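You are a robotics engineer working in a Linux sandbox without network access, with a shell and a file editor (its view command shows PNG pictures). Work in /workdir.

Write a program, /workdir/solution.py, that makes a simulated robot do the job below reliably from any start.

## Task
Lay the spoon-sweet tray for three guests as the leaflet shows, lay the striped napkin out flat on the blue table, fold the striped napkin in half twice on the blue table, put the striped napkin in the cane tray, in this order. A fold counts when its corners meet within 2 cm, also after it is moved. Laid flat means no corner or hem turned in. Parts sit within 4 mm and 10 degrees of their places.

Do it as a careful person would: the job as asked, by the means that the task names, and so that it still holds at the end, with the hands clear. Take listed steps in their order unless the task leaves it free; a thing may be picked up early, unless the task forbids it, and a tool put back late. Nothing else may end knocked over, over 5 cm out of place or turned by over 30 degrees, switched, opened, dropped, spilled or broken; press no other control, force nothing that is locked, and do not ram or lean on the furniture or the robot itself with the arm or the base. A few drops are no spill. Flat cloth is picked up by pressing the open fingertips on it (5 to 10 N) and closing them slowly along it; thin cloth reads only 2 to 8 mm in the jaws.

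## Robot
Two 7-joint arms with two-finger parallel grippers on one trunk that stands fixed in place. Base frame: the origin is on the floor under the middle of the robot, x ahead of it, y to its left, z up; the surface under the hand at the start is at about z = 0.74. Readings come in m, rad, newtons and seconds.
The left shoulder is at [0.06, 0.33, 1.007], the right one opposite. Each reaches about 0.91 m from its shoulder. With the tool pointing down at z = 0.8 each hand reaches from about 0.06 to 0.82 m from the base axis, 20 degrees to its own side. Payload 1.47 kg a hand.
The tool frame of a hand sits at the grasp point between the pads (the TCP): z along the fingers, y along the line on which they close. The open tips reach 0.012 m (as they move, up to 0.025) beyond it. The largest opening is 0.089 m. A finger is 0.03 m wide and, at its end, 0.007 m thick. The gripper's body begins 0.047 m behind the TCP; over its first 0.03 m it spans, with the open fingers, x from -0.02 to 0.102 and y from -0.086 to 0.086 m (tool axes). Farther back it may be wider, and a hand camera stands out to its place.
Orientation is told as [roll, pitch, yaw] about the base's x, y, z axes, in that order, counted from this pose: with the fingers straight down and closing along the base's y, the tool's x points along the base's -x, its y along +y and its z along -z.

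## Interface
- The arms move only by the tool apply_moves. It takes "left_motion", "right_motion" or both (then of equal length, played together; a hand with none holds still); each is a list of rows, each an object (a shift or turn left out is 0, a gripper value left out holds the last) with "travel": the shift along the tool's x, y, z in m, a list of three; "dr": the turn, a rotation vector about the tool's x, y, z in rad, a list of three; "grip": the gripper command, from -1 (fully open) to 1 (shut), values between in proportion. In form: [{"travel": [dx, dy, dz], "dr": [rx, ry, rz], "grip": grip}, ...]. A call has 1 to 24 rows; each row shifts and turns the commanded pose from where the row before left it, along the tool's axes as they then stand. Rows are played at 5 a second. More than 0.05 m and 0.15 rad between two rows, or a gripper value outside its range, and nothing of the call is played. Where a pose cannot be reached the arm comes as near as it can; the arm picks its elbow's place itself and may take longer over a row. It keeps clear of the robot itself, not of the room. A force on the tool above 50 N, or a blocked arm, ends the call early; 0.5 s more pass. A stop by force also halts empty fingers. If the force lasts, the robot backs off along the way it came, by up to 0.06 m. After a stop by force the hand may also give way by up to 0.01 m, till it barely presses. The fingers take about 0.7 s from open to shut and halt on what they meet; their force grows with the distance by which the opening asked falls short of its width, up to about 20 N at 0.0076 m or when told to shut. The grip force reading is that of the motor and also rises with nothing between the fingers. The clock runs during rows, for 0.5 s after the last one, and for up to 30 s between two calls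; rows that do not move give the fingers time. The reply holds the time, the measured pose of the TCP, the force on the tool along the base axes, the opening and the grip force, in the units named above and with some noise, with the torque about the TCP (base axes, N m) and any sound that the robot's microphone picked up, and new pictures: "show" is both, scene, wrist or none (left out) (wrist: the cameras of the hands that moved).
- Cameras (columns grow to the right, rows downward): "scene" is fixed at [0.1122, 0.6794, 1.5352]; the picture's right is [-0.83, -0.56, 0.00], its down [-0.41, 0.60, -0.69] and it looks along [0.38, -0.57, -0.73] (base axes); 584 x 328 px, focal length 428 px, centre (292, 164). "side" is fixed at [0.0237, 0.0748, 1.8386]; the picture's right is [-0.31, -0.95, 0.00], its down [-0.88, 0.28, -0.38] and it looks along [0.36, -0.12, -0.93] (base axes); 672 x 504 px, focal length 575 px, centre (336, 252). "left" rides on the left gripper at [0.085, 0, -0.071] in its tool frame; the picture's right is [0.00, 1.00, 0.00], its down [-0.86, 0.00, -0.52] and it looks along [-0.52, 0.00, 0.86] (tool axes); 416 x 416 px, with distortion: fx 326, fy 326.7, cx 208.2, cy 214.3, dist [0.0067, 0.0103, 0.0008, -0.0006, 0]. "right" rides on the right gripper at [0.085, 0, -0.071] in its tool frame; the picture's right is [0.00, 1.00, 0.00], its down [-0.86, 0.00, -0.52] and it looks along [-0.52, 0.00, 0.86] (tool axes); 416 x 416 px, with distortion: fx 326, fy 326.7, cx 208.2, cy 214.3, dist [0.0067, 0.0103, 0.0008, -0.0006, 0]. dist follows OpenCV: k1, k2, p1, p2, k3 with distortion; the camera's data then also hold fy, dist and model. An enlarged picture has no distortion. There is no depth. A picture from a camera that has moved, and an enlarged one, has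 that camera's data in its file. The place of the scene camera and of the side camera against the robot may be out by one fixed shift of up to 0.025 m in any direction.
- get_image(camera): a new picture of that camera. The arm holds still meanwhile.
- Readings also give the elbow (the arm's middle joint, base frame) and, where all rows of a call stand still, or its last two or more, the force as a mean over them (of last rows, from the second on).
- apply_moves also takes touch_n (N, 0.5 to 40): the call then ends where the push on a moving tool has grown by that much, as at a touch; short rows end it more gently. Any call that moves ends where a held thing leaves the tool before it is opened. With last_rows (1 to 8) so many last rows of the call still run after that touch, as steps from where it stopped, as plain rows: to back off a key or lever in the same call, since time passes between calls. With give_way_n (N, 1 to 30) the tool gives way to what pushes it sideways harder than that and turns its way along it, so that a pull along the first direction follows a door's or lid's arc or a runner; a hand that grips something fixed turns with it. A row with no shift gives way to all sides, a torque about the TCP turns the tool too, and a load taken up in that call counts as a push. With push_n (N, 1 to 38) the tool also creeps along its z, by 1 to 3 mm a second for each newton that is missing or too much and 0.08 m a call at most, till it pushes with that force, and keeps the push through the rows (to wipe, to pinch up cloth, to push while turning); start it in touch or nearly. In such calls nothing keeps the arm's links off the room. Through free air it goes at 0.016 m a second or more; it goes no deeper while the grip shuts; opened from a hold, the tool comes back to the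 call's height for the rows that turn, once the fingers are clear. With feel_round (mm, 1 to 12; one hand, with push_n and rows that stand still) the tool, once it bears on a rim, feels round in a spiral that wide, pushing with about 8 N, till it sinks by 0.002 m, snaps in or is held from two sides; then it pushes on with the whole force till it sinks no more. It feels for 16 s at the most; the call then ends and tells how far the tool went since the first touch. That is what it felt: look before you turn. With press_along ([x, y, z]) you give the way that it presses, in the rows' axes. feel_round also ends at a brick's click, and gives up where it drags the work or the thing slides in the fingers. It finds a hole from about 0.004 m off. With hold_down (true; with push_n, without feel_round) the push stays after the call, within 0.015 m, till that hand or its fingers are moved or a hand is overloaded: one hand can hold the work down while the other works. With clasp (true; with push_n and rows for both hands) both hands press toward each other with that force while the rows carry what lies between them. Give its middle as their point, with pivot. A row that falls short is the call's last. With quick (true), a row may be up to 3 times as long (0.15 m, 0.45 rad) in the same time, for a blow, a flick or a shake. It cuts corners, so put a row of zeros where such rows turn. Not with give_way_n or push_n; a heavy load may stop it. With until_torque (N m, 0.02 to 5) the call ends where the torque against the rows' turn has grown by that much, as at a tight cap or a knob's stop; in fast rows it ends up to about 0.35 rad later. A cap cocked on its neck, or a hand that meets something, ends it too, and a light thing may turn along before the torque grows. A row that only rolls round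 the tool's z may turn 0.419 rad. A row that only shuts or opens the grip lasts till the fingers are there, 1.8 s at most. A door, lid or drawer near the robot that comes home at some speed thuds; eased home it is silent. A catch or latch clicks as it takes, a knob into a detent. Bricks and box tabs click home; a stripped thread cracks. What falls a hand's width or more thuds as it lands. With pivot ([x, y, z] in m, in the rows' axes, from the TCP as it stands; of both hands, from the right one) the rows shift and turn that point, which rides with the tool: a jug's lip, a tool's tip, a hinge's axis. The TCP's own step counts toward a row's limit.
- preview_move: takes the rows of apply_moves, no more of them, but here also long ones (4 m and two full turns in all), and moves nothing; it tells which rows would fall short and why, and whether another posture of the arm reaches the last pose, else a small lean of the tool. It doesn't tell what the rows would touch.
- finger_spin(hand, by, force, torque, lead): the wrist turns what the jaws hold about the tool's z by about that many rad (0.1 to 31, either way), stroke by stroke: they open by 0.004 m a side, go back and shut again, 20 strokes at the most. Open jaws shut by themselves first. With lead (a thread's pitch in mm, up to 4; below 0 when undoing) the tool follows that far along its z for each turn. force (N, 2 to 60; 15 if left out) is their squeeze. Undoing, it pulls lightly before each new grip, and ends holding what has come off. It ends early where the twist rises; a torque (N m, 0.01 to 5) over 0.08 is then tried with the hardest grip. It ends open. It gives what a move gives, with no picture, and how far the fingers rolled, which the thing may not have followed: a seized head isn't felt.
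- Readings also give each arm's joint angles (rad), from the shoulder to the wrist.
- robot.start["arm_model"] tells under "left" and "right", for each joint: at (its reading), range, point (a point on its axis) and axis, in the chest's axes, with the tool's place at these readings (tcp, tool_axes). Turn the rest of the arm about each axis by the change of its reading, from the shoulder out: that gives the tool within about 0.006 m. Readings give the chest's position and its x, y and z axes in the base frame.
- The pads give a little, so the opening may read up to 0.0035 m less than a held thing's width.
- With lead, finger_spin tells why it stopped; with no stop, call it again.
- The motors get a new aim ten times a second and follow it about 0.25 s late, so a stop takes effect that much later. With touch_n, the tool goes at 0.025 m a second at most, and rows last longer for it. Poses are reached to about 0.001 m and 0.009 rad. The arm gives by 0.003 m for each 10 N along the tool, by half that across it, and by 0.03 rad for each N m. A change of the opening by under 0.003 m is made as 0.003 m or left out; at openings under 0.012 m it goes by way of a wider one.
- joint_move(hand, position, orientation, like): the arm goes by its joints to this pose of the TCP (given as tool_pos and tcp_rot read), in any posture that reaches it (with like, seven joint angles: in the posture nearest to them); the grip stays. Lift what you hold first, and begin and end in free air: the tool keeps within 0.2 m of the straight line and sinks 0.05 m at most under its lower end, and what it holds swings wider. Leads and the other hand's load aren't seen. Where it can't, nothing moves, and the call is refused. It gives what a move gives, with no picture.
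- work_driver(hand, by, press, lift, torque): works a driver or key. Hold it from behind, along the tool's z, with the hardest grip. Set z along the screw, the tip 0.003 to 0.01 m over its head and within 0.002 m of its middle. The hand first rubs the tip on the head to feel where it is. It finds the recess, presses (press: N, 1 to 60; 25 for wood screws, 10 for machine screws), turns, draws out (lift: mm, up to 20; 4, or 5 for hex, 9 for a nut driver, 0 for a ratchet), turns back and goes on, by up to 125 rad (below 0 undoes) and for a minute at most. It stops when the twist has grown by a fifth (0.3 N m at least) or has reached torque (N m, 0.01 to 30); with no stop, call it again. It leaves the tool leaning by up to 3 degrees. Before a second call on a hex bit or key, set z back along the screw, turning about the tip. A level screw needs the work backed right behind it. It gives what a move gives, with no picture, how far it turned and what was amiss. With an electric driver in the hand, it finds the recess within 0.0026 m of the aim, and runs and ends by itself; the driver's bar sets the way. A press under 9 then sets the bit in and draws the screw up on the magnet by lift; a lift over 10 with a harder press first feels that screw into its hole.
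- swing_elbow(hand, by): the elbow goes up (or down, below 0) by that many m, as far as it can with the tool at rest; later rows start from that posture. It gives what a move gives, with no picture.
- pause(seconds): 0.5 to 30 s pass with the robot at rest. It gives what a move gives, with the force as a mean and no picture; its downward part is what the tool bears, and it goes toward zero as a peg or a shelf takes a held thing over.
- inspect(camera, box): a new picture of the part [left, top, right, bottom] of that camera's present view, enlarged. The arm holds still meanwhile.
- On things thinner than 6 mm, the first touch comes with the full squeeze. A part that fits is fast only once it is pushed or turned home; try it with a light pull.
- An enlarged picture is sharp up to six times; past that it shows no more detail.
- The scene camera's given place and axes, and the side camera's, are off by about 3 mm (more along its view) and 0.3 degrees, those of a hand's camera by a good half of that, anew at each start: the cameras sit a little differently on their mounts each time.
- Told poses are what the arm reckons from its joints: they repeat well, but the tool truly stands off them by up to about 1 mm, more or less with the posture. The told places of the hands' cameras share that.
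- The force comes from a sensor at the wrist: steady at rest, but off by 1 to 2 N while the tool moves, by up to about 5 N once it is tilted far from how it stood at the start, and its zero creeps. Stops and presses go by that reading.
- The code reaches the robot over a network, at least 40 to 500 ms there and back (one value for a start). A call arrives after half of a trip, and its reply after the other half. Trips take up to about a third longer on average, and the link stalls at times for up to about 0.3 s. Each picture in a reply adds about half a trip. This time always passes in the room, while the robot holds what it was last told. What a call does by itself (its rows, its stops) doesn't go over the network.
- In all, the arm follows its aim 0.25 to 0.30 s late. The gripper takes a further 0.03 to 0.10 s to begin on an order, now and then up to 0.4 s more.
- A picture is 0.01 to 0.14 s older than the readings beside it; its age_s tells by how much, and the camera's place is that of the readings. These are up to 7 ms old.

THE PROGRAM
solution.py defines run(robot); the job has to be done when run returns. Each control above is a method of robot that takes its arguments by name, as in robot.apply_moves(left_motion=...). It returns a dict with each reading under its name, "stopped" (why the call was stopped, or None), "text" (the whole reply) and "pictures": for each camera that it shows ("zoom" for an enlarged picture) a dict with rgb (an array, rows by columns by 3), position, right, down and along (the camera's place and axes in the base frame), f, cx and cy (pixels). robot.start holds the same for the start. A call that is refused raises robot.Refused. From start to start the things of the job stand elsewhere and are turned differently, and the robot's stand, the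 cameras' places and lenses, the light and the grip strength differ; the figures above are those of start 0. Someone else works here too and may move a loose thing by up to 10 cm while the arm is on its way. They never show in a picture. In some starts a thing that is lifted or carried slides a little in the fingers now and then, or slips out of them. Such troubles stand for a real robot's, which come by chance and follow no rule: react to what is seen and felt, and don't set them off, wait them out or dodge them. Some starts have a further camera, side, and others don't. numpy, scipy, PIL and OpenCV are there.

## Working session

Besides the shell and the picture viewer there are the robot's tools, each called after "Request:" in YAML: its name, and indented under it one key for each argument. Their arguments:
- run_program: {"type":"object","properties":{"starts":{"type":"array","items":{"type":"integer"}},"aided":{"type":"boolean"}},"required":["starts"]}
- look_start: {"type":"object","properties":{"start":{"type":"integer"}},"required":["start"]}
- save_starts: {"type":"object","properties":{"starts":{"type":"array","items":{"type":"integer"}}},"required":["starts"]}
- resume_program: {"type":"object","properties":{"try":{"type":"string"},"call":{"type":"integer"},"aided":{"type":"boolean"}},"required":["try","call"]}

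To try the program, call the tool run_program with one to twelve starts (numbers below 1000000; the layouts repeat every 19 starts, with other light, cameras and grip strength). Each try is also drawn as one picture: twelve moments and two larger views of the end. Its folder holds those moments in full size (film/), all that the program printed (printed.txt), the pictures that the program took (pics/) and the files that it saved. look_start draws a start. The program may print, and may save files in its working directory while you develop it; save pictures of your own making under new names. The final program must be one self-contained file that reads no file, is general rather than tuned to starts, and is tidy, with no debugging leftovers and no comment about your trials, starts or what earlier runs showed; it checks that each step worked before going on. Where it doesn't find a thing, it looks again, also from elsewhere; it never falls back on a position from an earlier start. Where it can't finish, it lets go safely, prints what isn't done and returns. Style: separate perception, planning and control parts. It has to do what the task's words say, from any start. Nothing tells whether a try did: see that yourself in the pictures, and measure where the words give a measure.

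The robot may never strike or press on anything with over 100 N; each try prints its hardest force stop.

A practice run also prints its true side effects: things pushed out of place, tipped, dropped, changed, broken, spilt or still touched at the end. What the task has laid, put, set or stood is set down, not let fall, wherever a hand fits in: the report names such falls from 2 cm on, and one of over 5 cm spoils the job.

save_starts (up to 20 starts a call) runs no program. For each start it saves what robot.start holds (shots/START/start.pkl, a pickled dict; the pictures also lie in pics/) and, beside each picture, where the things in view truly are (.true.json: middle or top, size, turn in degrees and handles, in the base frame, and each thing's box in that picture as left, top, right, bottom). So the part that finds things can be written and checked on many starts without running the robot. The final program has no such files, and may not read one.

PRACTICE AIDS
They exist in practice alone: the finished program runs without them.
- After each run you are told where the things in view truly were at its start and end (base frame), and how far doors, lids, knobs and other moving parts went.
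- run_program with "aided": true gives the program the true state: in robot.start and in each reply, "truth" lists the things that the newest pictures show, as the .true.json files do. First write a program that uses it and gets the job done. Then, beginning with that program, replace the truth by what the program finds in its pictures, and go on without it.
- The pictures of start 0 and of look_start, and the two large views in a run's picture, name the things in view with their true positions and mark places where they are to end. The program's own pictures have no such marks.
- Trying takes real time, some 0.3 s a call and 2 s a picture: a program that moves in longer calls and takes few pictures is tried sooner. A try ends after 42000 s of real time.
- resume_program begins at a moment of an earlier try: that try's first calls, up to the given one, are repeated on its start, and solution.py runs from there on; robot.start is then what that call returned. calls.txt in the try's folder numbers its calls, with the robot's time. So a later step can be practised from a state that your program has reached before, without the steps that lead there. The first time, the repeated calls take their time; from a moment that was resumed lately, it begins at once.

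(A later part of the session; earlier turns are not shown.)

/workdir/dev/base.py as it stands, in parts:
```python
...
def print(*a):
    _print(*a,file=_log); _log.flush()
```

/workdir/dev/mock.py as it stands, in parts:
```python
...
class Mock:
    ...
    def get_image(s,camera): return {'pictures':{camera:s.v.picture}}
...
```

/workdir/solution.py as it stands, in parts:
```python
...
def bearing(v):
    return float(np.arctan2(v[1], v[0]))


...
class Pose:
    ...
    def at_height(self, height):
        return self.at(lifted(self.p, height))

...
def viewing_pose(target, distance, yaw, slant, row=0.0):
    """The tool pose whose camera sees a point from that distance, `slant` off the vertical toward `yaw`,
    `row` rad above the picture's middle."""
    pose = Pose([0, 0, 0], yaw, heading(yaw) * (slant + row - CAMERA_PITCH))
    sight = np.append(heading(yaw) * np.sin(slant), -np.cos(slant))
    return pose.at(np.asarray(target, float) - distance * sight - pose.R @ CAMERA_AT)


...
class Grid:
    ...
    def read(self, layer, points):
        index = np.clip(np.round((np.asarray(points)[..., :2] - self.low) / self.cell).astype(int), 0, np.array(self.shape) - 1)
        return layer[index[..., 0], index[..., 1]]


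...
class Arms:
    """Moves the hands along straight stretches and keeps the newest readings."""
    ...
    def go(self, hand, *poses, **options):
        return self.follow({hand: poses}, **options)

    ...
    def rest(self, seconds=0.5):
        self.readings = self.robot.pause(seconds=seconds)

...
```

View /workdir/v/resurvey081b.png

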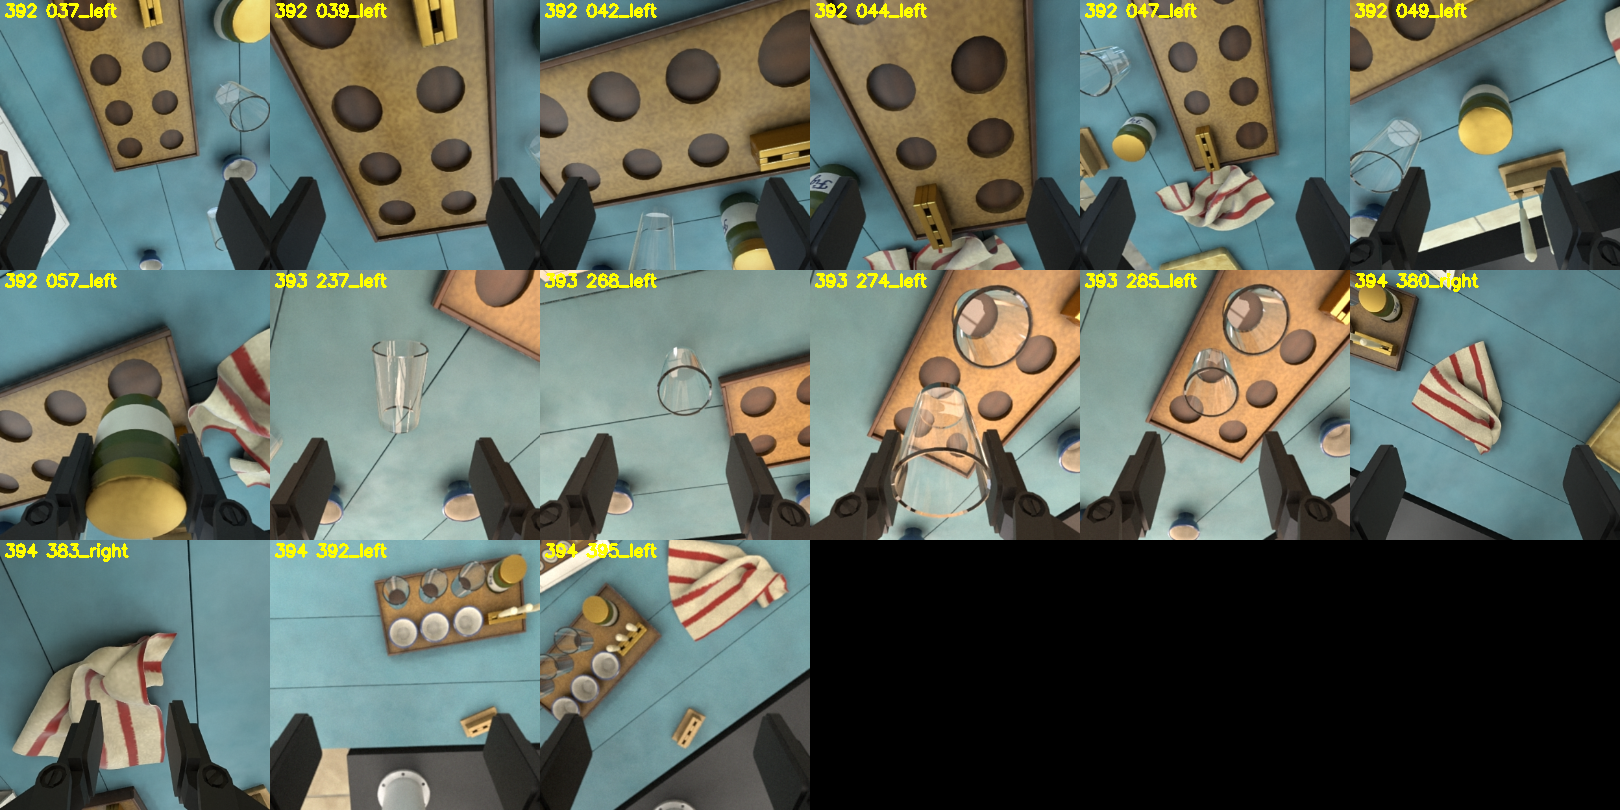

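```bash
cd /workdir; cat dev/t39.py; sed -n '50,90p' runs/081_start392/calls.txt | tr '\n' ';'; echo; grep -c pause runs/081_*/calls.txt; grep -n "\.rest(" solution.py; for p in "387 700" "390 772" "391 1070" "397 772"; do set -- $p; n=$(ls runs/081_start$1/pics/*.png | sed 's/.*\///' | grep -v '^000' | awk -F_ -v k=$2 '$1+0<=k' | wc -l); echo $1 $(grep -E "get_image|inspect" runs/081_start$1/calls.txt | sed -n ${n}p); done; ls -l --time-style=full-iso runs/081_*/calls.txt | awk '{print $6,$7,$9}'
```

```text
import sys; sys.path.insert(0,'/workdir/dev')
from t5 import *
S=Scene(); S.table=Thing(Kind('t',(3,3),0,0),np.zeros(2),0); S.solids=lambda:[]
R=[]
for d in sorted(glob.glob('/workdir/runs/03[46]*')):
    for l in open(d+'/log.txt'):
        if l.startswith('SNAP view'):
            w=l.split(); n=int(w[2])
            if float(w[4])<0.95: continue
            v0=load(f'{d}/c{n:03d}.pkl'); t=[t for t in v0.truth if t['name']=='striped napkin'][0]; C=np.array(t['own_corners']); c=Cloth([v0],Grid.around(t['centre'][:2],0.26,0.001),S); Fr=c.frame()
            sd=lambda P:np.linalg.norm(P-np.roll(P,1,0),axis=1)*1000
            off=np.linalg.norm(Fr[:,None]-C[:,:2],axis=-1).min(0)*1000; z=(C[:,2]-.74)*1000
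            R.append((int(d[-3:]),n,c.share*100,sd(Fr).min(),sd(c.corners()).min(),c.flaw().depth*1000,off.max(),z[off.argmax()],sd(C).min(),t['lies_open']*100))
R=np.array(R); pickle.dump(R,open('/tmp/R39.pk','wb'))
R=R[R[:,5]<8.5]; print(len(R))
for lo,hi in ((0,256),(256,260),(260,263),(263,266),(266,268),(268,270),(270,272),(272,290)):
    r=R[(R[:,3]>=lo)&(R[:,3]<hi)]
    if len(r): print(lo,hi,len(r),'share',np.percentile(r[:,2],(0,50,100)).round(),'cornerside',np.percentile(r[:,4],(0,50,100)).round(),'off',np.percentile(r[:,6],(0,25,50,75,90,100)).round(),'tucked',((r[:,6]>9.5)&(r[:,7]<3.5)).sum(),'open',np.percentile(r[:,9],(0,50,100)))
print(R[(R[:,3]>263)&(R[:,6]>10.5)].round().astype(int))
50 104.9 s apply_moves;51 106.1 s apply_moves;52 110.2 s apply_moves;53 111.5 s apply_moves;54 112.5 s apply_moves;55 113.4 s apply_moves;56 114.5 s apply_moves;57 115.5 s apply_moves;58 116.5 s apply_moves;59 119.4 s apply_moves;60 120.6 s apply_moves;61 121.6 s apply_moves;62 124.8 s apply_moves;63 126.0 s apply_moves;64 127.0 s apply_moves;65 129.3 s apply_moves;66 130.6 s apply_moves;67 131.6 s apply_moves;68 132.6 s apply_moves;69 136.5 s apply_moves;70 137.9 s apply_moves;71 140.5 s apply_moves;72 142.4 s apply_moves;73 143.4 s apply_moves;74 147.9 s apply_moves;75 150.0 s apply_moves;76 151.4 s apply_moves;77 152.7 s apply_moves;78 155.2 s apply_moves;79 158.3 s apply_moves;80 159.6 s swing_elbow;81 160.6 s apply_moves;82 160.8 s get_image;83 163.2 s apply_moves;84 163.6 s get_image;85 166.6 s apply_moves;86 166.8 s get_image;87 169.5 s apply_moves;88 169.8 s get_image;89 171.8 s apply_moves;90 172.0 s get_image;
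runs/081_start386/calls.txt:0
runs/081_start387/calls.txt:0
runs/081_start388/calls.txt:0
runs/081_start389/calls.txt:0
runs/081_start390/calls.txt:0
runs/081_start391/calls.txt:0
runs/081_start392/calls.txt:0
runs/081_start393/calls.txt:1
runs/081_start394/calls.txt:0
runs/081_start395/calls.txt:0
runs/081_start396/calls.txt:0
runs/081_start397/calls.txt:0
2181:            self.arms.rest()
387 641 1437.5 s get_image
390 710 1603.3 s get_image
391 1002 2168.3 s get_image
397 712 1532.8 s get_image
1970-01-01 00:00:00.000000000 runs/081_start386/calls.txt
1970-01-01 00:00:00.000000000 runs/081_start387/calls.txt
1970-01-01 00:00:00.000000000 runs/081_start388/calls.txt
1970-01-01 00:00:00.000000000 runs/081_start389/calls.txt
1970-01-01 00:00:00.000000000 runs/081_start390/calls.txt
1970-01-01 00:00:00.000000000 runs/081_start391/calls.txt
1970-01-01 00:00:00.000000000 runs/081_start392/calls.txt
1970-01-01 00:00:00.000000000 runs/081_start393/calls.txt
1970-01-01 00:00:00.000000000 runs/081_start394/calls.txt
1970-01-01 00:00:00.000000000 runs/081_start395/calls.txt
1970-01-01 00:00:00.000000000 runs/081_start396/calls.txt
1970-01-01 00:00:00.000000000 runs/081_start397/calls.txt
```

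```bash
cd /workdir; cmp solution.py dev/old/final_081.py && cp dev/old/final_081.py dev/probe_corner.py && cat >> dev/probe_corner.py <<'E'


def run(robot):
    reply = robot.get_image(camera="right")
    nap = [t for t in reply["truth"] if t["name"] == "striped napkin"][0]
    print({k: v for k, v in nap.items() if k != "box"})
    C = np.array(nap["own_corners"])
    print("sides", np.linalg.norm(C - np.roll(C, 1, 0), axis=1).round(4), "from centre", np.linalg.norm(C[:, :2] - nap["centre"][:2], axis=1).round(4))
    corner = C[np.linalg.norm(C[:, :2] - nap["centre"][:2], axis=1).argmin()]
    arms = Arms(robot)
    arms.rest()
    inward = bearing(np.array(nap["centre"][:2]) - corner[:2])
    for yaw in (np.clip(inward, -0.3, 1.9),):
        pose = viewing_pose(corner, 0.22, yaw, 1.0)
        print(arms.go("right", pose.at_height(0.3), pose))
        robot.inspect(camera="right", box=[138, 144, 278, 284])
E
python3 -c "import ast;ast.parse(open('dev/probe_corner.py').read())" && grep -n -A8 "^def viewing_pose" solution.py && sed -n 1700,1730p solution.py && sed -n 1781,1783p solution.py && cp dev/probe_corner.py solution.py
```

```text
157:def viewing_pose(target, distance, yaw, slant, row=0.0):
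158-    """The tool pose whose camera sees a point from that distance, `slant` off the vertical toward `yaw`,
159-    `row` rad above the picture's middle."""
160-    pose = Pose([0, 0, 0], yaw, heading(yaw) * (slant + row - CAMERA_PITCH))
161-    sight = np.append(heading(yaw) * np.sin(slant), -np.cos(slant))
162-    return pose.at(np.asarray(target, float) - distance * sight - pose.R @ CAMERA_AT)
163-
164-
165-def tip_length(opening):
class Arms:
    """Moves the hands along straight stretches and keeps the newest readings."""

    def __init__(self, robot):
        self.robot = robot
        self.readings = robot.start

    def pose(self, hand):
        p = np.array(self.readings[hand + "_tool_pos"])
        R = Rotation.from_euler("xyz", self.readings[hand + "_tcp_rot"]).as_matrix() @ TOOL_DOWN
        last_joint = self.readings[hand + "_joint angles"][6] * (1 if hand == "left" else -1)
        return Pose.from_axes(p, R, bearing(p - 0.2 * R[:, 2] - SHOULDER[hand]) + np.pi + last_joint)

    def opening(self, hand):
        return self.readings[hand + "_width"]

    def squeeze(self, hand):
        return self.readings[hand + "_grip_force"]

    def force(self, hand):
        return np.array(self.readings[hand + "_ft_force"])

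    def play(self, rows, **options):
        """Plays rows and tells how the call ended: done, touch, lost, short or blocked."""
        self.readings = self.robot.apply_moves(**{hand + "_motion": r for hand, r in rows.items()}, **options)
        stopped = self.readings["stopped"]
        if stopped:
            return "touch" if "as was asked" in stopped else "lost" if "held" in stopped else "blocked"
        return "short" if "out of reach" in self.readings["text"] else "done"

    def rows(self, ways, speed, opening=None):
    def rest(self, seconds=0.5):
        self.readings = self.robot.pause(seconds=seconds)
```

Request:
resume_program:
  try: "081_start397"
  call: 712
  aided: true

```text
start 397: the program ran to its end; ended at 1540 s after 4 calls; force stops 0; side effects: none; picture: runs/082_start397/film.png
truly, at the start (base frame, m): serving tray middle [0.507, 0.156, 0.761], turned -95.0 degrees; guest glass middle [0.638, 0.519, 0.778], turned -131.0 degrees; sweet dish middle [0.284, 0.322, 0.756], turned -142.0 degrees; sweet fork middle [0.256, 0.06, 0.8], turned -107.0 degrees; guest glass middle [0.552, 0.442, 0.778], turned 3.0 degrees; sweet dish middle [0.427, 0.437, 0.756], turned -121.0 degrees; sweet fork middle [0.249, 0.037, 0.8], turned -107.0 degrees; guest glass middle [0.383, 0.543, 0.778], turned 5.0 degrees; sweet dish middle [0.269, 0.227, 0.756], turned 175.0 degrees; sweet fork middle [0.247, 0.013, 0.8], turned -107.0 degrees; fig sweet jar middle [0.368, 0.13, 0.774], turned 1.0 degrees; striped napkin middle [0.403, -0.171, 0.755], its own corners [[0.322, -0.084, 0.741], [0.347, -0.137, 0.741], [0.49, -0.233, 0.741], [0.5, -0.122, 0.741]], 31% lying open; blue table top [0.555, 0.0, 0.74], turned 90.0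 degrees; cane tray top [0.397, -0.445, 0.745], turned 77.0 degrees; leaflet middle [0.745, 0.095, 0.873], turned -90.0 degrees; fork block middle [0.251, 0.036, 0.757], turned -107.0 degrees
truly, at the end (base frame, m): serving tray middle [0.506, 0.156, 0.761], turned -95.0 degrees; guest glass middle [0.546, 0.193, 0.786], turned 144.0 degrees; sweet dish middle [0.476, 0.199, 0.764], turned -167.0 degrees; sweet fork middle [0.464, 0.061, 0.808], turned 85.0 degrees; guest glass middle [0.541, 0.127, 0.786], turned -62.0 degrees; sweet dish middle [0.483, 0.263, 0.764], turned 170.0 degrees; sweet fork middle [0.462, 0.037, 0.808], turned -95.0 degrees; guest glass middle [0.553, 0.259, 0.786], turned -96.0 degrees; sweet dish middle [0.469, 0.136, 0.764], turned 149.0 degrees; sweet fork middle [0.466, 0.085, 0.808], turned -95.0 degrees; fig sweet jar middle [0.533, 0.053, 0.782], turned 5.0 degrees; striped napkin middle [0.449, -0.248, 0.742], its own corners [[0.264, -0.191, 0.741], [0.398, -0.425, 0.752], [0.634, -0.302, 0.746], [0.506, -0.065, 0.742]], 98% lying open; blue table top [0.555, 0.0, 0.74], turned 90.0 degrees; cane tray middle [0.535, -0.589, 0.751], turned -103.0 degrees
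{'name': 'striped napkin', 'centre': [0.449, -0.248, 0.742], 'corners': [[0.264, -0.191, 0.741], [0.398, -0.425, 0.752], [0.634, -0.302, 0.746], [0.506, -0.065, 0.742]], 'top_z': 0.752, 'own_corners': [[0.264, -0.191, 0.741], [0.398, -0.425, 0.752], [0.634, -0.302, 0.746], [0.506, -0.065, 0.742]], 'lies_open': 0.98}
sides [0.2728 0.2699 0.2662 0.2694] from centre [0.1936 0.1842 0.1927 0.1917]
done
```

```bash
cd /workdir; cp dev/old/final_081.py solution.py; cmp solution.py runs/081_start397/solution.py && echo "final program restored"; ls -d runs/082*; cat runs/082*/printed.txt; ls runs/082*/pics | tail
```

```text
final program restored
runs/082_start397
{'name': 'striped napkin', 'centre': [0.449, -0.248, 0.742], 'corners': [[0.264, -0.191, 0.741], [0.398, -0.425, 0.752], [0.634, -0.302, 0.746], [0.506, -0.065, 0.742]], 'top_z': 0.752, 'own_corners': [[0.264, -0.191, 0.741], [0.398, -0.425, 0.752], [0.634, -0.302, 0.746], [0.506, -0.065, 0.742]], 'lies_open': 0.98}
sides [0.2728 0.2699 0.2662 0.2694] from centre [0.1936 0.1842 0.1927 0.1917]
done
773_right.json
773_right.png
774_right.json
774_right.png
777_zoom.json
777_zoom.png
```

View /workdir/runs/082_start397/pics/777_zoom.png

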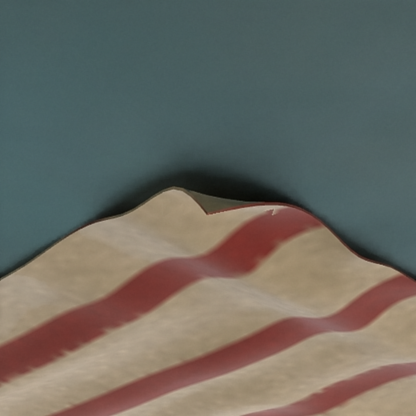

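```bash
cd /workdir; cmp solution.py runs/081_start386/solution.py && cmp solution.py dev/old/final_081.py && echo "solution.py is the version tried in run 081"; grep -c "^def run" solution.py; python3 -B -c "import solution; print(solution.run)"
```

```text
solution.py is the version tried in run 081
1
<function run at 0x7fadd7758360>
```

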